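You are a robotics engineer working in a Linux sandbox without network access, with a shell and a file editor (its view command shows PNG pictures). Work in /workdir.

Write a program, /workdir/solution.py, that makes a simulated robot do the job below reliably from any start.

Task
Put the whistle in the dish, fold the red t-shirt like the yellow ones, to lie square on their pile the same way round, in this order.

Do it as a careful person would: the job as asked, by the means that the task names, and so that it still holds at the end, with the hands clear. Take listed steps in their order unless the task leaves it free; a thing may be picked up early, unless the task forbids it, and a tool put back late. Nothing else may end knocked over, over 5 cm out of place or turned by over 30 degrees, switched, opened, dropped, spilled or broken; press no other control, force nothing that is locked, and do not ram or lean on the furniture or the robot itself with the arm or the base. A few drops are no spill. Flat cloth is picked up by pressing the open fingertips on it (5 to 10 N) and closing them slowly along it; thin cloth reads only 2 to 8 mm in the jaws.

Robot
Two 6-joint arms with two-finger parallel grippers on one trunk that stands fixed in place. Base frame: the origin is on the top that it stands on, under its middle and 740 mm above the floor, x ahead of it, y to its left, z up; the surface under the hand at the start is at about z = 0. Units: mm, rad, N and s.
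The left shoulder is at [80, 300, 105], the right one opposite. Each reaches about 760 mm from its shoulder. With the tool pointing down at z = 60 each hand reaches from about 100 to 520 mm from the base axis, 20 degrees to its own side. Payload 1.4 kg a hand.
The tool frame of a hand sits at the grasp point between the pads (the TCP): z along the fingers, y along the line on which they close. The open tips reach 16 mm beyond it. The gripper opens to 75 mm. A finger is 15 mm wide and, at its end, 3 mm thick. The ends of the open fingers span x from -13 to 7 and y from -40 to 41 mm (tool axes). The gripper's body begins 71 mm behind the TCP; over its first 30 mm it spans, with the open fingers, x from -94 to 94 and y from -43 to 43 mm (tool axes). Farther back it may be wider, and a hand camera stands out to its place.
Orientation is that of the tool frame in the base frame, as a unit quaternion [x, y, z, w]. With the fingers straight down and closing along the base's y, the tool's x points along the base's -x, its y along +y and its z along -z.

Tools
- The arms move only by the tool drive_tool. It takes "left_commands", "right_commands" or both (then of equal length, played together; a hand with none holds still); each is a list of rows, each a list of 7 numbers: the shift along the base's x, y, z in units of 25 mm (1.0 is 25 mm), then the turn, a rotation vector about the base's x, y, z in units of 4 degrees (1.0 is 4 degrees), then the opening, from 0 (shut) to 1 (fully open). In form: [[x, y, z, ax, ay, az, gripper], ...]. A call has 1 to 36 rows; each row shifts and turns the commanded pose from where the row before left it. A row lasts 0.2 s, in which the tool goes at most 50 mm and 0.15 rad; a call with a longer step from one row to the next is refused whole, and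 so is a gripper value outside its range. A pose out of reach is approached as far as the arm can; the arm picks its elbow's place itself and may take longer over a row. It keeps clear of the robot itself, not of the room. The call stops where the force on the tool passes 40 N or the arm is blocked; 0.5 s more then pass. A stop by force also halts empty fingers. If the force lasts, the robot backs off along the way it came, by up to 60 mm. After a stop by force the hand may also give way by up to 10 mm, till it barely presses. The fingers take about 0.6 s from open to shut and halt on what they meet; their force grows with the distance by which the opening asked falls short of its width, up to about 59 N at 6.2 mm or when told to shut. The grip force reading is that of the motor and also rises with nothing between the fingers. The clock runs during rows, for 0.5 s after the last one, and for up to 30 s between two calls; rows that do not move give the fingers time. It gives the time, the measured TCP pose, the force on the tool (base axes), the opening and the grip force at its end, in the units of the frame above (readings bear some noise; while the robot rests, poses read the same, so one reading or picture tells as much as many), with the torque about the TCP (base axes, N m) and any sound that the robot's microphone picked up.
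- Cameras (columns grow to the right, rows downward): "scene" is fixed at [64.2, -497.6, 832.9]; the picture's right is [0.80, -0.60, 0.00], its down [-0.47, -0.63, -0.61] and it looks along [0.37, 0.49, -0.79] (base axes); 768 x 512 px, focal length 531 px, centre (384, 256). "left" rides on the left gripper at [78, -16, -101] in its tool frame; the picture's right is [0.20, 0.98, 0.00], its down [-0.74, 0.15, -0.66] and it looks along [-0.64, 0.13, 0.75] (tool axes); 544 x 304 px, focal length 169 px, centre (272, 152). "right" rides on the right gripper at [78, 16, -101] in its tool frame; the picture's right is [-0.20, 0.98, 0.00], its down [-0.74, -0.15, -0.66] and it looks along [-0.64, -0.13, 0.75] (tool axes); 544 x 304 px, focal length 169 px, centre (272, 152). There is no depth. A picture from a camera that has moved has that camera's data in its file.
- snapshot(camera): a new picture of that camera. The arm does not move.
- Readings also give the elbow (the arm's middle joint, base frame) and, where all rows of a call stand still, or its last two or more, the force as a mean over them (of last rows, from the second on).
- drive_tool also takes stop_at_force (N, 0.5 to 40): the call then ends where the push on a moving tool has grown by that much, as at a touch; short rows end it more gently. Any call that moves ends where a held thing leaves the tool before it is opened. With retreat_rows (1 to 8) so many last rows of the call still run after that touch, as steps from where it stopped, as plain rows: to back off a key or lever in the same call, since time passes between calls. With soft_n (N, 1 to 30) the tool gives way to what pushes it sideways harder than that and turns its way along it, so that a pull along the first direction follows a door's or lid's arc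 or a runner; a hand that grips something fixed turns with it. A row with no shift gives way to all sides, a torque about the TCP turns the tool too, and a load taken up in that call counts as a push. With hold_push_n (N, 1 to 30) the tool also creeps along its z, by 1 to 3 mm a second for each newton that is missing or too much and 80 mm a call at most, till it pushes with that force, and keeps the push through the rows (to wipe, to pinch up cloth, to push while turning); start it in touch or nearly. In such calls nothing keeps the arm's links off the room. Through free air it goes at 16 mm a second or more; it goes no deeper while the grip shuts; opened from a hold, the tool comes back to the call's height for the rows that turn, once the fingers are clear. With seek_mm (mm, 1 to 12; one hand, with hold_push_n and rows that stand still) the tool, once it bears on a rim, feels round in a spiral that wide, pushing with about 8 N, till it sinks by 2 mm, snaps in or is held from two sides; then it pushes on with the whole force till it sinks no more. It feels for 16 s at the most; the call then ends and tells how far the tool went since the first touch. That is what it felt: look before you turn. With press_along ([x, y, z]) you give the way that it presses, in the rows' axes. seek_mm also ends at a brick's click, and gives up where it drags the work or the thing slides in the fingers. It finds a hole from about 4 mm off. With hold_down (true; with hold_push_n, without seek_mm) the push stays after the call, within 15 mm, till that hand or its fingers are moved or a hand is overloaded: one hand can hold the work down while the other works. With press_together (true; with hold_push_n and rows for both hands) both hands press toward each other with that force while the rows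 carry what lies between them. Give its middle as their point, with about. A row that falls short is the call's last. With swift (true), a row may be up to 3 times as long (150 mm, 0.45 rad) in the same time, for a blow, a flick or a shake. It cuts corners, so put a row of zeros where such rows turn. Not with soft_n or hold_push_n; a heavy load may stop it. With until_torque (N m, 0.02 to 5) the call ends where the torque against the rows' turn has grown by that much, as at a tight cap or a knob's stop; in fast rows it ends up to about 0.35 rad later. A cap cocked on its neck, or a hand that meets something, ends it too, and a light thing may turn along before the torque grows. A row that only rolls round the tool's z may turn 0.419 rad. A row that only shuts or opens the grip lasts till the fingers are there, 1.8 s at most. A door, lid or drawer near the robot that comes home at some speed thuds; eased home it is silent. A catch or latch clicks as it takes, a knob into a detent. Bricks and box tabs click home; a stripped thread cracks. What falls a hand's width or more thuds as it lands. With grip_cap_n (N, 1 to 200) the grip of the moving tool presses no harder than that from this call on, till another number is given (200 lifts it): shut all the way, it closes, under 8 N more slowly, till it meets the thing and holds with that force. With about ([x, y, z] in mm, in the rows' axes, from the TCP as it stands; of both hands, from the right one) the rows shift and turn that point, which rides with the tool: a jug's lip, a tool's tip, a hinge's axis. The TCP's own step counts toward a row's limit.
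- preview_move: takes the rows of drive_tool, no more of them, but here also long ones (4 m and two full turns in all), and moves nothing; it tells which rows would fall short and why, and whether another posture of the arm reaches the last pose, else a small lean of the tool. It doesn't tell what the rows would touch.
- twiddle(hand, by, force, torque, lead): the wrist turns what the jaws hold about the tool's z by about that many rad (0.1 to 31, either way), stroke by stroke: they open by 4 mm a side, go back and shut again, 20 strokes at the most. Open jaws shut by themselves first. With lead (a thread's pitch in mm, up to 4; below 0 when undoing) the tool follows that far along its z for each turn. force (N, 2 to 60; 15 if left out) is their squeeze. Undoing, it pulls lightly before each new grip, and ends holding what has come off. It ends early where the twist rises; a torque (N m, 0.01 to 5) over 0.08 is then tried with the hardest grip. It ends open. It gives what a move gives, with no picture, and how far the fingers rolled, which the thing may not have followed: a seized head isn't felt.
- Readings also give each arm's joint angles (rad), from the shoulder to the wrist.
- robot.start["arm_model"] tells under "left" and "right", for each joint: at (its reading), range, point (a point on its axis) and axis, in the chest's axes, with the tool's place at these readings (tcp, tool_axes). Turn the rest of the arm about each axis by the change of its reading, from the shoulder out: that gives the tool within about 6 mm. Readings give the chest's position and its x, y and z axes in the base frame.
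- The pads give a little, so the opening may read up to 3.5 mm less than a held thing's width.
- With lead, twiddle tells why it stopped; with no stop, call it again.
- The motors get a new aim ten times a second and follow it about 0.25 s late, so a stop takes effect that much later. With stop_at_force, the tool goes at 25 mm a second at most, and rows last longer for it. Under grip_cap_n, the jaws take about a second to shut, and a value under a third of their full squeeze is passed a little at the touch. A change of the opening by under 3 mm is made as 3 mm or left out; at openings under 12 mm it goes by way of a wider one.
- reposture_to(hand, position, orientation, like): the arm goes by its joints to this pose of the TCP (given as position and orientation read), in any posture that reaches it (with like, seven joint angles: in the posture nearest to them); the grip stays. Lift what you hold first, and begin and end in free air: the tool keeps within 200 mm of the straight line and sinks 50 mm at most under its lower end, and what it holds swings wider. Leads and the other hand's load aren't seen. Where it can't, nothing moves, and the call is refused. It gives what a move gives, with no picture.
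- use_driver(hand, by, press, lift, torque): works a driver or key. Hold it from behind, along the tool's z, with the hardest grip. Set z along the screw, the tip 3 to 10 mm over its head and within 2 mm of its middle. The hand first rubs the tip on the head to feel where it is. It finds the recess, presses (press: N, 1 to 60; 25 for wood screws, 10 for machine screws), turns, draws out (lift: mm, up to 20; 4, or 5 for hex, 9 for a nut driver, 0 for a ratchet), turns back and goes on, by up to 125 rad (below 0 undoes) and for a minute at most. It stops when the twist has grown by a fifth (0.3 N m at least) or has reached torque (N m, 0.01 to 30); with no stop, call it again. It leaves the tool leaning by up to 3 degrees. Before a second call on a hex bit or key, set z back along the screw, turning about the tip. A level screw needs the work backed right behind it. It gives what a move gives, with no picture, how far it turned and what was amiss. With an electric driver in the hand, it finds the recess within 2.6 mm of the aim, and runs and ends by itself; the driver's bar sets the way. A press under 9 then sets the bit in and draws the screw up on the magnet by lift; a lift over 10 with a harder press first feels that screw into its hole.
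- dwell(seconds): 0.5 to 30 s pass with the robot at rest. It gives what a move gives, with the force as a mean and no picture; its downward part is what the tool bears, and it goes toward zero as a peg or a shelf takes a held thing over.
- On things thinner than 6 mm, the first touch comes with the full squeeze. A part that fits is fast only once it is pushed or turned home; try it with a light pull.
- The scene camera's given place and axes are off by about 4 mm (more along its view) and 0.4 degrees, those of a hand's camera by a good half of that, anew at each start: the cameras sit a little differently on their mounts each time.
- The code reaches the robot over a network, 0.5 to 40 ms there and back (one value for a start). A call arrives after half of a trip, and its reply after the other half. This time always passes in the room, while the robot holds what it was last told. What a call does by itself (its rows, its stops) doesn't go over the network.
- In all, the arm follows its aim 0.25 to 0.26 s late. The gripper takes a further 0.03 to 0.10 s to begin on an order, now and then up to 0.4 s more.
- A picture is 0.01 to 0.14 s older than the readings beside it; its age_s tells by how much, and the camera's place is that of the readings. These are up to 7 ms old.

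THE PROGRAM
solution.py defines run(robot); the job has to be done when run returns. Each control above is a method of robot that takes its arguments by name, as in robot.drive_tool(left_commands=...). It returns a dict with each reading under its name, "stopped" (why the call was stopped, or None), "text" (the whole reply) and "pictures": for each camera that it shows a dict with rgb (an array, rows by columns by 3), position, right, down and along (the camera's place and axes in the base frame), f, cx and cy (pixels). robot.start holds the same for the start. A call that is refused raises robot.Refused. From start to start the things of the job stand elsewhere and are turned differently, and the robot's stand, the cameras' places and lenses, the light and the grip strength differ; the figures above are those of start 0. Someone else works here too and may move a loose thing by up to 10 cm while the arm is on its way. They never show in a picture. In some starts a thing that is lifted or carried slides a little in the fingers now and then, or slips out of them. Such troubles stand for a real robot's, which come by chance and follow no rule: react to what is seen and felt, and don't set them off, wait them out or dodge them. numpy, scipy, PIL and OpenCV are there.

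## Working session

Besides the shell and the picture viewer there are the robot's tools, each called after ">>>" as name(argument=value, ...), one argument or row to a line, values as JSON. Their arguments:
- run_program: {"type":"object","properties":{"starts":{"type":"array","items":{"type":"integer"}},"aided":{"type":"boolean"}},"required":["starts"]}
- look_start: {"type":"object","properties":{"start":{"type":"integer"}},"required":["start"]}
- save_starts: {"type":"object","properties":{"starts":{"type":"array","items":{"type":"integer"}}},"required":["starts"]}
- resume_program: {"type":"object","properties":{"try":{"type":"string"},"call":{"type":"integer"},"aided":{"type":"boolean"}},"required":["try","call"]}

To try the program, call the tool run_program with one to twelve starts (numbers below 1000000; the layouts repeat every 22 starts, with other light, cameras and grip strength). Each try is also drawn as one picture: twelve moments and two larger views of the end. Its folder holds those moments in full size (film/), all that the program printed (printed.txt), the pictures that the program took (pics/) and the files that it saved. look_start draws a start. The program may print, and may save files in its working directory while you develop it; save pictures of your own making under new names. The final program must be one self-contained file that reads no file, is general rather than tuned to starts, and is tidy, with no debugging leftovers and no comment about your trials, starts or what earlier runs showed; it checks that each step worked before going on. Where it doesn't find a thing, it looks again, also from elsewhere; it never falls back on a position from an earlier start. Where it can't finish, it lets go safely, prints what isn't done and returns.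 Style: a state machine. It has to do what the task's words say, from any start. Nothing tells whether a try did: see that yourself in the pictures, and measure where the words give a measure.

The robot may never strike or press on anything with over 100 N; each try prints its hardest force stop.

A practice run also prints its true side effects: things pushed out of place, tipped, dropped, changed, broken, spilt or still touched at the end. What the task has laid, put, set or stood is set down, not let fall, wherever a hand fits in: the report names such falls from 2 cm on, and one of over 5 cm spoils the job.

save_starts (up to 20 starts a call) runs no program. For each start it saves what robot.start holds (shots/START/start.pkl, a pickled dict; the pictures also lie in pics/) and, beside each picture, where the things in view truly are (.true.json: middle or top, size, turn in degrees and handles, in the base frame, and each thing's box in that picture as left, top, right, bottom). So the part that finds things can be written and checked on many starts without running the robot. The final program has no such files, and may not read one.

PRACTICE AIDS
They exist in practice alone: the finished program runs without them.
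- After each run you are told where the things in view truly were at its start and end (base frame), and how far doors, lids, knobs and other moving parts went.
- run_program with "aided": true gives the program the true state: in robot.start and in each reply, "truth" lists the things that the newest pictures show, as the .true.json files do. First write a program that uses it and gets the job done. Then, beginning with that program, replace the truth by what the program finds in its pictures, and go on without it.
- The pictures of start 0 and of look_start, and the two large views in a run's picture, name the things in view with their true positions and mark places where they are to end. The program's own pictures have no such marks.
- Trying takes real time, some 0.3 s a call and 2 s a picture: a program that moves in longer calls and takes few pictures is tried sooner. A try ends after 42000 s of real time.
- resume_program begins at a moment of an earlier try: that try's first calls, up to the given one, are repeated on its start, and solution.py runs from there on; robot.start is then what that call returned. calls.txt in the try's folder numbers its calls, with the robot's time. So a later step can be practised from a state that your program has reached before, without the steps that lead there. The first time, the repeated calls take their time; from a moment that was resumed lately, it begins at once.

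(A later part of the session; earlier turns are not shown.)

View /workdir/dev/m0.png

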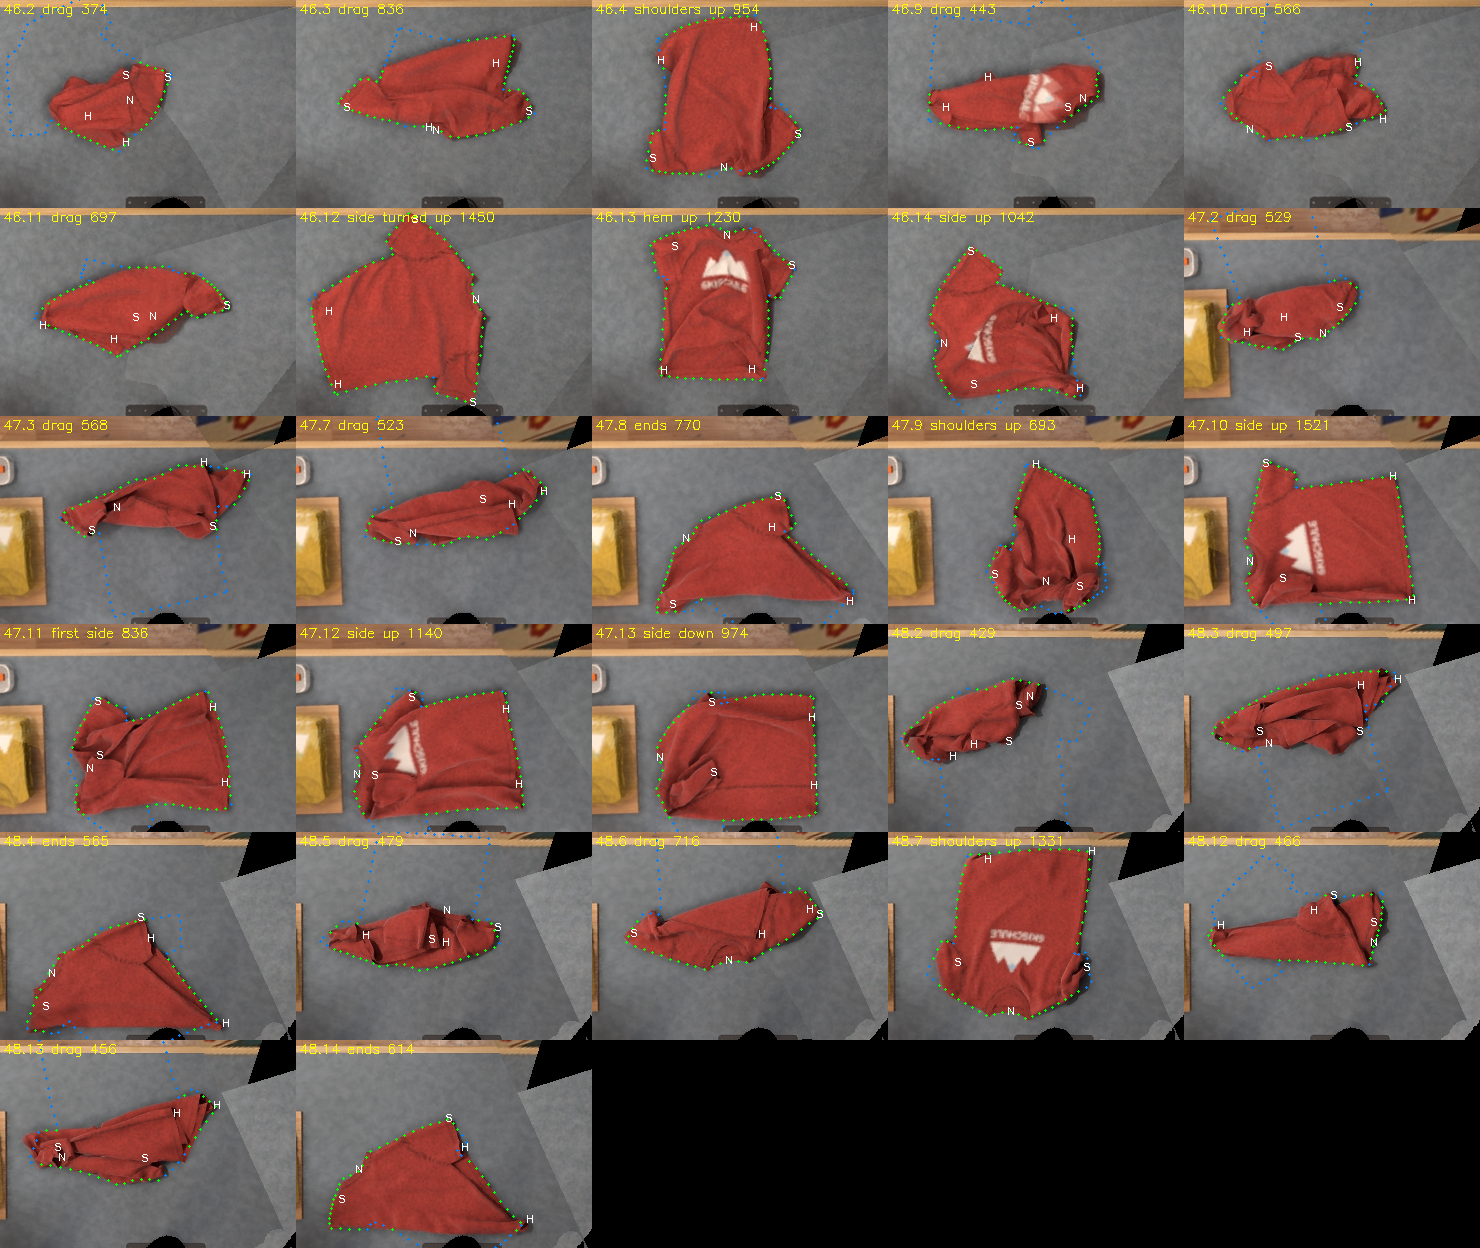

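```bash
cd /workdir; ls; wc -l src/*.py dev/*.py; cat src/job.py
```

```text
dev
pics
runs
shots
solution.py
src
start0
   133 src/base.py
   428 src/job.py
   142 src/motion.py
   164 src/plan.py
   138 src/shirt.py
    57 src/things.py
   219 src/vision.py
     2 dev/armmodel.py
    53 dev/ba.py
    44 dev/ba2.py
    31 dev/ba3.py
    20 dev/cover.py
    10 dev/draw.py
    38 dev/exp2.py
    76 dev/exp3.py
    43 dev/exp4.py
     4 dev/exp5.py
   277 dev/exp5lib.py
    31 dev/exp6.py
     4 dev/exp7.py
    36 dev/exp7lib.py
   136 dev/explib.py
    34 dev/fitcaps.py
     7 dev/lib.py
    22 dev/looks.py
    61 dev/mock.py
    15 dev/montage.py
    12 dev/overlay.py
    13 dev/replay.py
    12 dev/show.py
    11 dev/t_reg.py
    13 dev/tops.py
    46 dev/trace.py
    27 dev/util.py
    25 dev/views.py
    37 dev/views2.py
  2421 total


X, Y = vec(1, 0, 0), vec(0, 1, 0)
LOOKOUTS = ({"left": vec(0.19, 0.05, 0.91, 1.38, 0.93, -1.7), "right": vec(-1.25, -0.16, 1.25, 1.38, -0.39, 1.66)},
            {"left": vec(-0.3, -0.2, 1.1, 1.38, 0.5, -1.5), "right": vec(-0.26, -0.23, 1.18, 1.31, 0.09, 1.72)},
            {"left": vec(0.75, -0.2, 1.1, 1.38, 0.3, -1.6), "right": vec(-1.6, -0.3, 1.3, 1.38, -0.2, 1.6)})
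FOLD_U = 92.0

Lay = namedtuple("Lay", "name spots length drop overhang")


class Job:
    """The state machine. Each state is a method that returns the name of the next one."""

    def __init__(self, robot):
        self.robot = robot
        self.arms = Arms(robot)
        self.plan = self.arms.plan
        self.eyes = Eyes(self.arms)
        self.pile = self.dish = self.cloth = self.fit = self.choice = None
        self.front = 0.0
        self.history = []
        self.failures = 0
        self.whistle_done = self.shirt_done = False

    def run(self):
        state = "survey"
        for _ in range(MAX_STATES):
            log("STATE", state)
            try:
                state = getattr(self, state)()
            except (Stuck, self.robot.Refused) as trouble:
                log("TROUBLE", trouble)
                self.failures += 1
                self.let_go()
                state = "inspect" if self.whistle_done else "move_whistle" if self.pile else "survey"
            if state == "done":
                break
        if not self.whistle_done:
            print("Not done: the whistle is not in the dish.")
        if not self.shirt_done:
            print("Not done: the red t-shirt does not lie neatly folded on the pile.")

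    # ---- Looking

    def look(self, lookout=0):
        self.arms.travel({h: Pose(*self.arms.kin[h].forward(q), 0.3) for h, q in LOOKOUTS[lookout].items()})
        pictures = []
        for camera in ("scene",) + HANDS:
            pictures.append(self.eyes.picture(camera))
            self.eyes.learn(pictures[-1])
        return pictures

    def search(self, pictures, *finders):
        """What the finders find, with more pictures from other places where they find nothing."""
        found = [find(pictures) for find in finders]
        for lookout in range(1, len(LOOKOUTS)):
            if None in found:
                more = self.look(lookout)
                pictures = pictures + more
                found = [thing or find(pictures) or find(more) for thing, find in zip(found, finders)]
        if None in found:
            raise Stuck("a thing is not in sight")
        return found

    def keep_off(self):
        self.plan.blocks = [self.pile._replace(half=self.pile.half + 12, top=PILE_TOP + 5), self.dish]

    def left_limit(self):
        """How far to the left the shirt may be spread."""
        return min(self.pile.corners()[:, 1].min() - 45, self.dish.corners()[:, 1].min() - 25, 60)

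    def survey(self):
        self.eyes.learn(self.eyes.picture("scene"))
        pictures = self.look()
        self.front = front_edge(pictures)
        self.pile, self.dish = self.search(pictures, find_pile, find_dish)
        self.keep_off()
        log("pile", self.pile, "front", self.front)
        return "move_whistle"

    # ---- Moving

    def reading(self, hand, point):
        """What the hand's position reads when it truly is at this point."""
        return point - self.eyes.error(hand, point)

    def stop(self, points, azimuths, tip=(0, 0, 0)):
        return {h: Pose(self.reading(h, p), self.plan.easy(h, p, azimuths[h], tip), 0.0) for h, p in points.items()}

    def let_go(self):
        """Lower what the hands may hold, open them and lift them clear."""
        arms = self.arms
        for hand in HANDS:
            try:
                arms.settle([hand])
                pose = arms.aim[hand]
                if pose.grip == 0 and arms.width(hand) > 1 and pose.position[2] > 60:
                    point = at_height(pose.position, 40)
                    if any(block.holds(point, 60) for block in self.plan.blocks):
                        point = vec(330, self.left_limit() - 150, 40)
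                    side = self.stop({hand: point}, {hand: arms.kin[hand].azimuth(point)})[hand]
                    middle = side._replace(position=at_height(side.position, max(pose.position[2] * 0.7, 120)))
                    arms.move(*self.plan.track({hand: pose}, [{hand: middle}, {hand: side}]), by_joints=True)
                if arms.aim[hand].position[2] < 150 or arms.grip[hand] == 0:
                    arms.release([hand], 0.45)
            except (Stuck, self.robot.Refused) as trouble:
                log("TROUBLE in let_go", trouble)

    # ---- The whistle

    def close_look(self, find, thing, grip, like=None):
        """Hover by a thing with the left hand until its camera shows the thing where it was expected."""
        for _ in range(4):
            point = self.reading("left", thing.centre) + 24 * UP
            axes = self.plan.astride("left", point, thing.yaw, like)
            self.arms.hover({"left": Pose(point - 15 * axes[:, 0] * vec(1, 1, 0), axes, grip)}, 85)
            before, thing = thing, find([self.eyes.picture("left")])
            log("close", before, thing)
            thing = thing or find([self.eyes.picture("scene")])
            if thing is None:
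                raise Stuck("a thing is not where it was")
            if norm(thing.centre - before.centre) < 25 and abs(wrap(thing.yaw - before.yaw, np.pi)) < 0.35:
                return thing
        raise Stuck("a thing does not stay put")

    def touch_down(self, thing, z, grip, like=None):
        """Lower the left hand over a thing to this height, and on until it touches."""
        point = thing.centre - self.eyes.error("left", self.arms.pose("left").position) + z * UP
        pose = Pose(point, self.plan.astride("left", point, thing.yaw, like), grip)
        self.arms.move({"left": pose._replace(position=point + 38 * UP)}, by_joints=True)
        self.arms.settle(["left"])
        self.arms.move({"left": pose._replace(position=point + 5 * UP)}, pace=(10, 0.14))
        self.arms.play([{"left": self.arms.aim["left"]}] * 6, hold_push_n=3, press_along=[0, 0, -1])
        self.arms.settle(["left"], 6.0)

    def move_whistle(self):
        arms = self.arms
        whistle, self.dish = self.search(self.look(), find_whistle, find_dish)
        self.keep_off()
        log("whistle", whistle, "dish", self.dish)
        if self.dish.holds(whistle.centre, -18):
            self.whistle_done = True
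            return "inspect"
        self.touch_down(self.close_look(find_whistle, whistle, 0.65), 16, 0.65)
        arms.move(arms.shifted(["left"], 3 * UP))
        arms.play([{"left": arms.aim["left"]._replace(grip=0.0)}], grip_cap_n=20)
        if not 10 < arms.width("left") < 30:
            arms.release(["left"], 0.65)
            raise Stuck("the whistle is not in the jaws")
        held = arms.pose("left")
        arms.move(arms.shifted(["left"], 35 * UP), pace=(20, 0.14))
        self.dish = self.close_look(find_dish, self.dish, 0.0, held.axes)
        arms.check_hold(["left"])
        self.touch_down(self.dish, held.position[2] + 4, 0.0, held.axes)
        arms.release(["left"], 0.42)
        return "move_whistle"

    # ---- The shirt

    def inspect(self):
        """Look at the shirt and choose the next step."""
        pictures = self.look()
        self.pile, self.dish = find_pile(pictures) or self.pile, find_dish(pictures) or self.dish
        self.keep_off()
        self.cloth = Cloth(View(pictures, 6))
        for lookout in range(1, len(LOOKOUTS)):
            if self.cloth.hidden > 0.04:
                pictures += self.look(lookout)
                self.cloth = Cloth(View(pictures, 6))
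        self.fit = fit = Fit.best(self.cloth)
        last = self.history[-1] if self.history and self.failures < 3 else None
        dump(self, pictures)
        if len(self.history) >= MAX_ACTIONS:
            return "done"
        if last == "stack":
            return "done"
        if last == "second side" and self.strip():
            return "stack"
        if last == "first side" and self.half_folded():
            return "fold_second_side"
        for self.choice in self.lays():
            if self.can_lay(self.choice):
                return "lay"
        return "drag_out"

    def did(self, name):
        self.history.append(name)
        self.failures = 0
        return "inspect"

    def spot(self, edge, inward=None, depth=27, **how):
        inward = self.cloth.inward(edge) if inward is None else inward
        return Spot.edge(edge + (depth + 4 * self.failures) * inward, bearing(inward), **how)

    def key_spot(self, point):
        """The spot on the cloth for a corner or a shoulder of the pattern."""
        near = self.fit.place(point)
        if abs(point[0]) == Fit.SHOULDER[0]:
            return self.spot(self.cloth.nearest_edge(near))
        outward = unit(vec(np.sign(point[0]), -1 if point[1] == 0 else 0.2, 0))
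        return self.spot(self.cloth.extreme(self.fit.rotation @ outward, near))

    def lays(self):
        """Ways to hang the shirt from two points and lay it out again, the most useful first."""
        fit, cloth = self.fit, self.cloth
        last = self.history[-1] if self.history else None
        if fit.score > 1050 and cloth.face_up and fit.print_in > 5000 and min(
                fit.support(point, 110) for point in (Fit.HEM, Fit.SHOULDER)) > 0.7:
            across, along = fit.rotation.T[:2]
            hem = fit.place(Fit.HEM + 30 * Y) - (Fit.HEM[0] - FOLD_U) * across - 30 * along
            spots = {"left": Spot.pinch(fit.place(vec(FOLD_U, 380, 0)), bearing(across), 0.3),
                     "right": self.spot(cloth.nearest_edge(hem), along, 24, play=0.3, tilt=0.7)}
            yield Lay("first side", spots, norm(spots["left"].point - spots["right"].point) + 6, 335, 85)
        if fit.score > 600 and self.failures < 4:
            same = vec(-1 if cloth.face_up else 1, 1, 1)
            sides, mirror = (same, same * (-1, 1, 1)), vec(-1, 1, 1)
            pairs = (("side", Fit.SHOULDER, Fit.HEM), ("sleeve", Fit.TIP, Fit.HEM), ("hem", Fit.HEM, Fit.HEM * mirror),
                     ("side turned", Fit.HEM, Fit.SHOULDER), ("shoulders", Fit.SHOULDER, Fit.SHOULDER * mirror),
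                     ("sleeves", Fit.TIP, Fit.TIP * mirror))
            for (kind, *points), (face, side) in itertools.product(pairs, zip(("up", "down"), sides)):
                left, right = np.array(points) * side
                if f"{kind} {face}" != last and min(fit.support(left), fit.support(right)) > 0.45:
                    way = unit(left - right)
                    offsets = Fit.CORNERS - left
                    yield Lay(f"{kind} {face}", {"left": self.key_spot(left), "right": self.key_spot(right)},
                              norm(left - right) - 40, norm(np.cross(offsets, way)).max() - 25, (offsets @ way).max() + 20)
        if self.history[-2:] == ["drag"] * 2:
            left, right = cloth.ends()
            if norm(left - right) > 400:
                yield Lay("ends", {"left": self.spot(left), "right": self.spot(right)}, 480, 330, 30)

    def lay_ends(self, lay, length):
        """Where the hands come down."""
        y = self.left_limit() - lay.overhang
        if lay.name == "first side":
            y = min(y, -65)
        x = 60 + np.sqrt(max(120 ** 2 - (y - length + 300) ** 2, 75 ** 2))
        return {"left": vec(x, y, 32), "right": vec(x, y - length, 32)}

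    def within_reach(self, hand, point):
        """The point, drawn in along x as far as the arm needs."""
        offset = point - self.arms.kin[hand].base - 105 * UP
        return point - X * max(offset[0] - np.sqrt(max(670 ** 2 - offset[1] ** 2 - offset[2] ** 2, 100 ** 2)), 0)

    def plan_lift(self, lay):
        spots = {h: s._replace(point=self.reading(h, s.point)) for h, s in lay.spots.items()}
        span = lay.spots["left"].point - lay.spots["right"].point
        swing = wrap(np.pi / 2 - bearing(span))
        ends = self.lay_ends(lay, lay.length)
        slack = max(lay.length - norm(span), 0) / 2
        tops = {h: vec(390, ends[h][1] + sign * slack, lay.drop + 55) for h, sign in zip(HANDS, (-1, 1))}
        grasps, cost = self.plan.grasps(spots, {h: (tops[h], swing) for h in HANDS})
        stops = self.plan.track({h: g.pose for h, g in grasps.items()}, [
            self.stop({h: at_height(lay.spots[h].point * (1 - s) + tops[h] * s, 30 + (tops[h][2] - 30) * rise) for h in HANDS},
                      {h: grasps[h].azimuth + swing * s for h in HANDS})
            for s, rise in ((0.02, 0.1), (0.15, 0.35), (0.35, 0.6), (0.55, 0.8), (0.8, 0.95), (1, 1))])
        return grasps, stops, {h: grasps[h].azimuth + swing for h in HANDS}, cost + self.plan.risk(stops)

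    def can_lay(self, lay):
        if any(spot.point[0] > self.front - 25 for spot in lay.spots.values()):
            return False
        try:
            cost = self.plan_lift(lay)[-1]
        except Stuck:
            cost = np.inf
        log("option", lay.name, [s.point.round()[:2] for s in lay.spots.values()], round(cost, 2))
        return cost < 3.5

    def grasp(self, grasps, height=60):
        """Hover, correct the aim by the hands' cameras, make sure that the shirt still lies there, and take it."""
        aimed = {h: self.eyes.error(h, at_height(g.pose.position, 0)) for h, g in grasps.items()}
        self.arms.hover({h: g.pose for h, g in grasps.items()}, height)
        for hand, grasp in grasps.items():
            view = View([self.eyes.picture(hand)], 6)
            near = view.seen & (norm(TABLE.points - grasp.pose.position) < 130) & (np.abs(self.cloth.depth) > 22)
            wrong = near & (view.red != self.cloth.mask) & ~TABLE.grown(self.cloth.print, 15)
            shift = aimed[hand] - self.eyes.error(hand, self.arms.pose(hand).position)
            log("  aim", hand, shift.round(), "wrong", round(wrong.sum() / max(near.sum(), 1), 2), near.sum())
            if wrong.sum() > 0.25 * near.sum() > 50 and not self.failures:
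                raise Stuck("the shirt has moved")
            grasps[hand] = grasp._replace(pose=grasp.pose._replace(position=grasp.pose.position + shift))
        self.arms.take(grasps)

    def lift(self, stops, pace):
        self.arms.play(self.arms.path(stops[0], by_joints=True), slack=80)
        self.arms.settle(stops[0])
        self.arms.move(*stops[1:], pace=pace, by_joints=True)
        self.arms.check_hold(stops[0])

    def span(self):
        left, right = (self.arms.pose(h).position for h in HANDS)
        return norm(left + self.eyes.error("left", left) - right - self.eyes.error("right", right))

    def stretch(self, length):
        """Part the hands until the cloth is taut or this long. Returns how far apart they can be."""
        arms = self.arms
        while (before := self.span()) < length - 8:
            step = min((length - before) / 2, 13)
            arms.move({h: arms.aim[h]._replace(position=arms.aim[h].position + sign * step * Y)
                       for h, sign in zip(HANDS, (1, -1))})
            pull = (arms.read("right", "force") - arms.read("left", "force"))[1] / 2
            if pull > 8 or self.span() - before < 2 or (pull > 2.4 and self.span() - before < 1.5 * step):
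                return self.span() - 8
        return min(self.span(), length)

    def lay(self):
        """Hang the shirt from two points and draw it toward the robot while it comes down."""
        arms, lay = self.arms, self.choice
        grasps, stops, azimuths, _ = self.plan_lift(lay)
        self.grasp(grasps)
        self.lift(stops, (70, 0.25))
        length = lay.length if lay.name == "first side" else self.stretch(lay.length)
        ends = self.lay_ends(lay, length)
        x = min(self.within_reach(h, p + vec(lay.drop + 25, 0, lay.drop))[0] for h, p in ends.items())
        rise = vec(min(x, self.front + 10) - ends["left"][0], 0, lay.drop)
        stops = self.plan.track(arms.aim, [self.stop({h: p + rise * s for h, p in ends.items()}, azimuths)
                                           for s in (1, 0.75, 0.5, 0.25, 0)])
        rows = arms.path(stops[0], pace=(48, 0.2), by_joints=True)
        arms.play(rows + arms.through(stops[1:], rows[-1], pace=(60, 0.25), by_joints=True))
        arms.check_hold(HANDS)
        arms.release(HANDS)
        return self.did(lay.name)

    def drag_out(self):
        """Lift the shirt by one point and lay it out in a line, so that a far corner comes to its end."""
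        arms, cloth = self.arms, self.cloth
        if self.history[-1:] == ["drag"] and self.failures < 2:
            spot = self.spot(cloth.ends()[1], play=1.0)
        else:
            inner = TABLE.points[cloth.depth > min(28, cloth.depth.max() - 5)]
            inner = inner[inner[:, 0] < max(self.front - 60, inner[:, 0].min() + 5)]
            spot = Spot.pinch(inner[norm(inner - cloth.extreme(heading(2.0 * (len(self.history) + self.failures) - 1.5))).argmin()])
        end = vec(330, self.left_limit() - 45, 40)
        top = end + vec(0, -520, 520)
        grasps, _ = self.plan.grasps({"right": spot._replace(point=self.reading("right", spot.point))}, {"right": (top, 0)})
        azimuth = {"right": grasps["right"].azimuth}
        up = [at_height(spot.point * (1 - s) + top * s, z) for s, z in ((0, 80), (0.1, 220), (0.4, 400), (1, top[2]))]
        stops = self.plan.track({"right": grasps["right"].pose}, [
            self.stop({"right": p}, azimuth) for p in up + [top + (end - top) * s for s in (0.25, 0.5, 0.75, 1)]])
        self.grasp(grasps, 100)
        self.lift(stops[:4], (90, 0.28))
        arms.move(*stops[4:], pace=(65, 0.25), by_joints=True)
        arms.check_hold(["right"])
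        arms.release(["right"], 0.45)
        return self.did("drag")

    def half_folded(self):
        return self.fit.score > 900 and not self.cloth.face_up and abs(wrap(self.fit.angle - np.pi / 2)) < 0.5 and min(
            self.fit.support(point) for point in (Fit.HEM, Fit.TIP)) > 0.5

    def fold_second_side(self):
        """Turn the far sleeve and hem corner over, like the page of a book."""
        arms, fit, cloth = self.arms, self.fit, self.cloth
        near = np.array([cloth.extreme(-fit.rotation[:, 0], fit.place(vec(-FOLD_U, v, 0)), 70) for v in (60, 340)])
        along = unit(near[1] - near[0])
        across = np.cross(along, UP)
        spots = {"left": Spot.pinch(fit.place(vec(205, 300, 0)), bearing(across), 0.4),
                 "right": self.spot(cloth.nearest_edge(fit.place(Fit.HEM + 24 * Y)), -across, 24, play=0.3, tilt=0.15)}
        goals = {h: s.point - 2 * across * ((s.point - near[0]) @ across - 2 * FOLD_U) for h, s in spots.items()}
        goals["right"] -= 10 * across
        grasps, cost = self.plan.grasps({h: s._replace(point=self.reading(h, s.point)) for h, s in spots.items()},
                                        {h: (p, 0) for h, p in goals.items()})
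        log("page", near.round(), [s.point.round() for s in spots.values()], goals, cost)
        stops = self.plan.track({h: g.pose for h, g in grasps.items()}, [
            self.stop({h: s.point + (goals[h] - s.point) * (1 - np.cos(a)) / 2
                       + (26 + 0.45 * norm(goals[h] - s.point) * np.sin(a)) * UP for h, s in spots.items()},
                      {h: g.azimuth for h, g in grasps.items()}, -along * 0.7 * min(a / 2.6, 1))
            for a in np.linspace(0, np.pi, 7)[1:]])
        self.grasp(grasps)
        self.lift(stops, (35, 0.2))
        arms.release(HANDS)
        return self.did("second side")

    def strip(self):
        box = TABLE.rectangle(self.cloth.mask)
        log("strip", box, self.cloth.area / 4 / box.half.prod())
        return 195 < box.half[0] < 230 and 80 < box.half[1] < 112 and self.cloth.area > 0.8 * 4 * box.half.prod()

    def stack(self):
        """Lift the strip by its shoulders, lay its lower half on the pile and bring the upper half back over it."""
        arms, cloth, pile = self.arms, self.cloth, self.pile
        box = TABLE.rectangle(cloth.mask)
        along = heading(box.yaw) * np.sign(heading(box.yaw)[1])
        across = np.cross(along, UP)
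        free = 46
        hang = 2 * box.half[0] - free
        middle = box.centre + (box.half[0] - free) * along
        row = cloth.points[np.abs((cloth.points - middle) @ along + 25) < 15] @ across
        middle += across * ((row.min() + row.max()) / 2 - middle @ across)
        half = np.ptp(row) / 2 - 20
        spots = {h: Spot.edge(middle + sign * half * across, bearing(-along - 0.45 * sign * across), 0.4, 0.5)
                 for h, sign in zip(HANDS, (-1, 1))}
        out, side = heading(pile.yaw), heading(pile.yaw + np.pi / 2)
        begin = bearing(-across)
        swing = wrap(bearing(side) - begin)
        grasps, cost = self.plan.grasps({h: s._replace(point=self.reading(h, s.point)) for h, s in spots.items()},
                                        {h: (pile.centre + sign * half * side, swing) for h, sign in zip(HANDS, (1, -1))})
        log("stack", [s.point.round() for s in spots.values()], hang, cost)

        def both(centre, share=1.0, tip=0.0):
            return self.stop({h: centre + sign * (half + 3) * heading(begin + swing * share) for h, sign in zip(HANDS, (1, -1))},
                             {h: g.azimuth + swing * share for h, g in grasps.items()}, -side * tip)

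        def over(s, z):
            return pile.centre + s * out + (pile.top + z) * UP

        top, first = middle - 110 * along + (hang + pile.top + 40) * UP, -55
        far, last = over(first + 225, hang - 200), over(free - 119, 36)
        up = [both(middle + (top - middle) * s + 20 * (1 - s) * UP, 0) for s in (0.1, 0.3, 0.5, 0.75, 1)]
        go = [both(top + (over(first + 70, hang + 45) - top) * s, min(1.25 * s, 1)) for s in (0.2, 0.4, 0.6, 0.8, 1)]
        go += [both(over(first + 30, hang + 40)), both(over(first, hang + 32))]
        down = [both(over(first + 10 + 215 * s, hang + 5 - 205 * s)) for s in np.linspace(0, 1, 6)]
        back = [both(far + (last - far) * s + 25 * np.sin(np.pi * s) * UP, 1, 0.5 * s) for s in np.linspace(0.2, 1, 5)]
        stops = self.plan.track({h: g.pose for h, g in grasps.items()}, up + go + down + back)
        self.grasp(grasps)
        self.lift(stops[:5], (45, 0.2))
        arms.move(*stops[5:12], pace=(30, 0.2), by_joints=True)
        arms.check_hold(HANDS)
        self.robot.dwell(seconds=0.5)
        self.robot.snapshot(camera="scene")
        arms.move(*stops[12:], pace=(35, 0.2), by_joints=True)
        arms.release(HANDS)
        return self.did("stack")


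def run(robot):
    Job(Traced(robot)).run()
```

```bash
cd /workdir; cat src/base.py src/plan.py
```

```text
import itertools
from collections import namedtuple

import cv2
import numpy as np
from scipy import ndimage, optimize
from scipy.spatial.transform import Rotation

HANDS = ("left", "right")
UP = np.array([0.0, 0.0, 1.0])
OPEN_MM = 75.0


def vec(*values):
    return np.array(values, float)


def at_height(point, z):
    return vec(point[0], point[1], z)


def norm(v):
    return np.linalg.norm(v, axis=-1)


def unit(v):
    return np.asarray(v, float) / max(norm(v), 1e-9)


def heading(angle):
    return np.stack([np.cos(angle), np.sin(angle), np.zeros_like(angle, float)], axis=-1)


def bearing(v):
    return np.arctan2(v[..., 1], v[..., 0])


def wrap(angle, period=2 * np.pi):
    return (angle + period / 2) % period - period / 2


def other(hand):
    return "left" if hand == "right" else "right"


def turn(rotvec):
    return Rotation.from_rotvec(rotvec).as_matrix()


def turn_between(r0, r1):
    return Rotation.from_matrix(r1 @ r0.T).as_rotvec()


def tool_frame(azimuth, lean=0.0):
    """Fingers down, leaning toward the azimuth and closing across it."""
    angles = np.stack(np.broadcast_arrays(azimuth, np.pi - lean), axis=-1)
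    return Rotation.from_euler("ZY", angles).as_matrix()


def gap(centres, radii, other_centres, other_radii):
    """Least distance between two sets of balls; leading axes are kept."""
    distances = norm(centres[..., :, None, :] - other_centres[..., None, :, :])
    return (distances - radii[:, None] - other_radii).min(axis=(-1, -2))


class Kinematics:
    """One arm: yaw, three parallel pitch joints, wrist swing and tool roll. Takes stacks of poses."""

    UPPER, FORE, WRIST, BEND = 264.0, 252.2, 74.0, 0.2402
    SHOULDER = (20.0, 105.0)
    TOOL = vec(44.0, 0.0, 166.3)
    RADII = vec(45, 45, 51, 55, 55, 55, 55, 45, 52, 52, 52, 52, 48, 58, 42, 28, 28, 28, 28, 26, 22, 32, 12)

    def __init__(self, hand, model):
        self.sign = -1.0 if hand == "left" else 1.0
        self.base = at_height(model["point"][0], 0.0)
        limits = np.delete(np.array(model["range"]), 2, axis=0)
        limits[0] = np.sort(self.sign * limits[0])
        limits[2, 0] = self.BEND + 0.4
        limits[4] -= np.pi / 2
        self.low, self.high = limits.T
        self.hand_balls = np.array([[-48, 0, -108]] + [[x, y, -72] for x in (-60, -25) for y in (-42, 42)]
                                   + [[86, 17 * self.sign, -110], [35, 8 * self.sign, -115], [-15, 0, -35], [0, 0, 4]])

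    def from_readings(self, angles):
        q = np.delete(np.array(angles, float), 2)
        q[4] -= np.pi / 2
        q[[0, 4, 5]] *= self.sign
        return q

    def links(self, q):
        """Shoulder, elbow, wrist, swing joint and TCP, and the tool's axes."""
        yaw, lift, elbow, wrist, swing, roll = np.moveaxis(q, -1, 0)
        out = heading(yaw)
        points = [self.base + self.SHOULDER[0] * out + self.SHOULDER[1] * UP]
        pitches = (lift, lift + elbow - self.BEND, lift + elbow + wrist)
        for length, pitch in zip((self.UPPER, self.FORE, self.WRIST), pitches):
            points.append(points[-1] + length * (np.sin(pitch)[..., None] * out + np.cos(pitch)[..., None] * UP))
        axes = (turn(yaw[..., None] * UP)
                @ Rotation.from_euler("YXZ", np.stack([pitches[2], swing, roll], axis=-1)).as_matrix())
        return points + [points[-1] + axes @ self.TOOL], axes

    def forward(self, q):
        points, axes = self.links(q)
        return points[-1], axes

    def inverse(self, position, axes):
        """Joint angles for a pose, and their least margin to the limits (< 0: out of reach)."""
        swing = position - axes @ self.TOOL - self.base
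        yaw = bearing(swing)
        out = np.einsum("...i,...ij->...j", heading(yaw), axes)
        side = np.einsum("...i,...ij->...j", heading(yaw + np.pi / 2), axes)
        pitch = wrap(np.arctan2(out[..., 2], axes[..., 2, 2]) - 0.75 * np.pi) + 0.75 * np.pi
        r = norm(swing[..., :2]) - self.SHOULDER[0] - self.WRIST * np.sin(pitch)
        z = swing[..., 2] - self.SHOULDER[1] - self.WRIST * np.cos(pitch)
        cosine = (r * r + z * z - self.UPPER ** 2 - self.FORE ** 2) / (2 * self.UPPER * self.FORE)
        elbow = np.arccos(np.clip(cosine, -1, 1))
        lift = np.arctan2(r, z) - np.arctan2(self.FORE * np.sin(elbow), self.UPPER + self.FORE * np.cos(elbow))
        q = np.stack([yaw, lift, elbow + self.BEND, pitch - lift - elbow - self.BEND,
                      -np.arcsin(np.clip(side[..., 2], -1, 1)), np.arctan2(side[..., 0], side[..., 1])], axis=-1)
        return q, np.minimum(q - self.low, self.high - q).min(axis=-1) - np.maximum(cosine - 1, 0)

    def azimuth(self, position):
        return bearing(position - self.base)

    def balls(self, q):
        """Centres of balls of RADII that stand for the arm, from its base to the fingertips."""
        (shoulder, elbow, wrist, swing, tcp), axes = self.links(q)
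        shares = (0.2, 0.4, 0.6, 0.8, 1.0)
        return np.stack([0 * tcp + self.base + z * UP for z in (30, 65)] + [shoulder]
                        + [shoulder + s * (elbow - shoulder) for s in shares]
                        + [elbow + s * (wrist - elbow) for s in shares]
                        + [swing] + [tcp + axes @ ball for ball in self.hand_balls], axis=-2)


class Stuck(Exception):
    """A step could not be planned or did not work."""


Pose = namedtuple("Pose", "position axes grip")
Shortlist = namedtuple("Shortlist", "index costs joints balls")
Grasp = namedtuple("Grasp", "pose slide follow azimuth")


class Block(namedtuple("Block", "centre yaw half top")):
    """An upright box on the table; half holds half of its length, which runs along yaw, and of its width."""

    def local(self, points):
        return (points - self.centre) @ turn(self.yaw * UP)

    def holds(self, points, margin=0.0):
        return (np.abs(self.local(points)[..., :2]) < self.half + margin).all(axis=-1)

    def corners(self):
        return self.centre + np.array([(1, 1, 0), (-1, 1, 0), (-1, -1, 0), (1, -1, 0)]) * vec(*self.half, 0) @ turn(-self.yaw * UP)


class Spot(namedtuple("Spot", "point bearing play run tilt")):
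    """Where to take cloth. One fingertip runs along the table to the point, in the direction of the
    bearing (give or take play), with the tool tilted by up to tilt so as to get under an edge."""

    @classmethod
    def pinch(cls, point, bearing=0.0, play=np.pi):
        return cls(at_height(point, 0), bearing, play, 17.0, 0.0)

    @classmethod
    def edge(cls, point, bearing, play=0.5, tilt=0.0):
        return cls(at_height(point, 0), bearing, play, 39.0, tilt)


class Planner:
    """Picks tool orientations that are in reach and keep the arms clear of the room and of each other."""

    RADII = Kinematics.RADII
    TILTS = np.concatenate([np.zeros((1, 3))] + [
        np.radians(size) * heading(np.linspace(0, 2 * np.pi, min(3 + size // 2, 24), endpoint=False))
        for size in range(7, 100, 7)])
    TURNS = (turn(TILTS)[:, None] @ turn(np.outer((0, -0.4, 0.4), UP))).reshape(-1, 3, 3)
    TURN_COSTS = (norm(TILTS)[:, None] ** 2 + vec(0, 0.12, 0.12)).ravel()
    TRUNK = [Block(vec(0, 0, 0), 0.0, vec(25, 25), 900.0), Block(vec(0, 0, 0), 0.0, vec(45, 45), 130.0)]

    def __init__(self, model):
        self.kin = {h: Kinematics(h, model[h]) for h in HANDS}
        self.blocks = []

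    def clearance(self, balls):
        """Least distance of an arm, fingers aside, from the table, the blocks and its own base."""
        centres, radii = balls[..., 3:-2, :], self.RADII[3:-2]
        distances = [centres[..., 2]]
        for block in self.TRUNK + self.blocks:
            distances.append(norm(np.maximum(np.abs(block.local(centres)) - vec(*block.half, block.top), 0)))
        return np.minimum((np.min(distances, axis=0) - radii).min(axis=-1),
                          gap(balls[..., 13:, :], self.RADII[13:], balls[..., :6, :], self.RADII[:6]))

    def crowding(self, balls, other_balls):
        """A cost for the two arms coming close."""
        distance = gap(balls[..., 5:, :], self.RADII[5:], other_balls[..., 5:, :], self.RADII[5:])
        return np.maximum(25 - distance, 0) / 8

    def risk(self, rows):
        """The worst cost for closeness along rows of poses of both hands; over 3 means a touch."""
        balls = [kin.balls(kin.inverse(*(np.array([row[h][k] for row in rows]) for k in (0, 1)))[0])
                 for h, kin in self.kin.items()]
        return max(self.crowding(*balls).max(), *((12 - self.clearance(b).min()) / 8 for b in balls), 0)

    def shortlist(self, hand, positions, axes, costs, count=110):
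        """The cheapest of the candidate poses that suit one arm alone."""
        kin = self.kin[hand]
        joints, margin = kin.inverse(positions, axes)
        index = np.flatnonzero(margin > 0.07)
        if len(index) == 0:
            raise Stuck("a place is out of reach")
        index = index[np.argsort(costs[index])][:3 * count]
        balls = kin.balls(joints[index])
        costs = costs[index] + np.maximum(18 - self.clearance(balls), 0) / 10
        order = np.argsort(costs)[:count]
        return Shortlist(index[order], costs[order], joints[index[order]], balls[order])

    def pair(self, lists):
        """The cheapest entry of each hand's shortlist such that the arms stay apart, and the cost."""
        if len(lists) == 1:
            return {h: found.index[0] for h, found in lists.items()}, min(f.costs[0] for f in lists.values())
        left, right = lists["left"], lists["right"]
        best = (np.inf, 0, 0)
        for i, cost in enumerate(left.costs):
            if cost + right.costs[0] >= best[0]:
                break
            costs = cost + right.costs + self.crowding(right.balls, left.balls[i])
            best = min(best, (costs.min(), i, costs.argmin()))
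        return {"left": left.index[best[1]], "right": right.index[best[2]]}, best[0]

    def grasps(self, spots, later=None):
        """How each hand takes its spot, and the cost.

        later gives, for each hand, where it will go and how far it should have turned by then."""
        lists, found = {}, {}
        for hand, spot in spots.items():
            kin = self.kin[hand]
            tilt, lean, off, flip = (a.ravel() for a in np.meshgrid(
                np.arange(0, spot.tilt + 0.01, 0.14), np.radians(np.arange(-24, 41, 8)),
                np.linspace(-1, 1, 7) * min(spot.play, 1.35), (-np.pi / 2, np.pi / 2)))
            ahead, azimuth = heading(spot.bearing + off), spot.bearing + off + flip
            axes = turn(np.cross(ahead, UP) * tilt[:, None]) @ tool_frame(azimuth, lean)
            grip = 0.45 if spot.run < 25 else 0.55
            to_lead = axes[:, :, 1] * np.sign(flip)[:, None] * (grip * OPEN_MM / 2 + 1)
            positions = spot.point + 8 * UP - spot.run * ahead - 16 * axes[:, :, 2] - to_lead
            costs = (0.8 * (spot.tilt - tilt) + 2 * lean ** 2 + 0.2 * np.abs(off) / spot.play
                     + 0.05 * wrap(azimuth - kin.azimuth(spot.point)) ** 2
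                     + 1.0 * (kin.inverse(positions + 45 * UP + (spot.run - 17) * ahead, axes)[1] < 0.03))
            if later:
                goal, swing = later[hand]
                costs += np.maximum(np.abs(wrap(azimuth + swing - kin.azimuth(goal))) - 1.7, 0)
            slide = ahead * (spot.run * np.clip(2 * tilt - 0.3, 0, 1))[:, None]
            follow = (spot.run * ahead - slide + to_lead) * vec(1, 1, 0)
            lists[hand] = self.shortlist(hand, positions, axes, costs)
            found[hand] = (positions, axes, grip, slide, follow, azimuth)
        picks, cost = self.pair(lists)
        result = {}
        for hand, k in picks.items():
            positions, axes, grip, slide, follow, azimuth = found[hand]
            result[hand] = Grasp(Pose(positions[k], axes[k], grip), slide[k], follow[k], azimuth[k])
        return result, cost

    def astride(self, hand, point, yaw, like=None):
        """Tool axes that close across the yaw at a point: as upright as can be, or leaning like the given ones."""
        flip, lean, tilt = (a.ravel() for a in np.meshgrid((0, np.pi), np.radians(np.arange(-40, 41, 4)),
                                                           np.radians(np.arange(-28, 29, 4))))
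        axes = turn(heading(yaw) * tilt[:, None]) @ tool_frame(yaw + flip, lean)
        costs = norm((axes[:, 2] - (-UP if like is None else like[2])) * vec(1, 3, 0))
        costs += 2.0 * (self.kin[hand].inverse(point + 40 * UP, axes)[1] < 0.05)
        return axes[self.shortlist(hand, point, axes, costs).index[0]]

    def easy(self, hand, position, azimuth, tip=(0, 0, 0)):
        """Fingers down and tipped by a rotation vector, leaning outward the more the higher they are."""
        own = self.kin[hand].azimuth(position)
        lean = np.interp(position[2], (140, 470), (0, 1.25)) * heading(own - np.pi / 2)
        return turn(lean + tip) @ tool_frame(own + np.clip(wrap(azimuth - own), -1.9, 1.9))

    def track(self, start, stops):
        """Poses at the positions of the stops, near their axes, with small steps of the joints between."""
        lists, chosen = {}, {}
        for hand in start:
            lists[hand] = [self.shortlist(hand, stop[hand].position, self.TURNS @ stop[hand].axes, self.TURN_COSTS)
                           for stop in stops]
        for hand in list(start) * len(start):
            joints, totals, links = self.kin[hand].inverse(*start[hand][:2])[0][None], np.zeros(1), []
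            for k, found in enumerate(lists[hand]):
                steps = totals + 1.5 * ((found.joints[:, None] - joints) ** 2).sum(axis=-1)
                totals, joints = steps.min(axis=1) + found.costs, found.joints
                if other(hand) in chosen:
                    totals += self.crowding(found.balls, lists[other(hand)][k].balls[chosen[other(hand)][k]])
                links.append(steps.argmin(axis=1))
            chosen[hand] = [totals.argmin()]
            for link in links[:0:-1]:
                chosen[hand].insert(0, link[chosen[hand][0]])
        return [{h: stop[h]._replace(axes=self.TURNS[lists[h][k].index[chosen[h][k]]] @ stop[h].axes) for h in start}
                for k, stop in enumerate(stops)]
```

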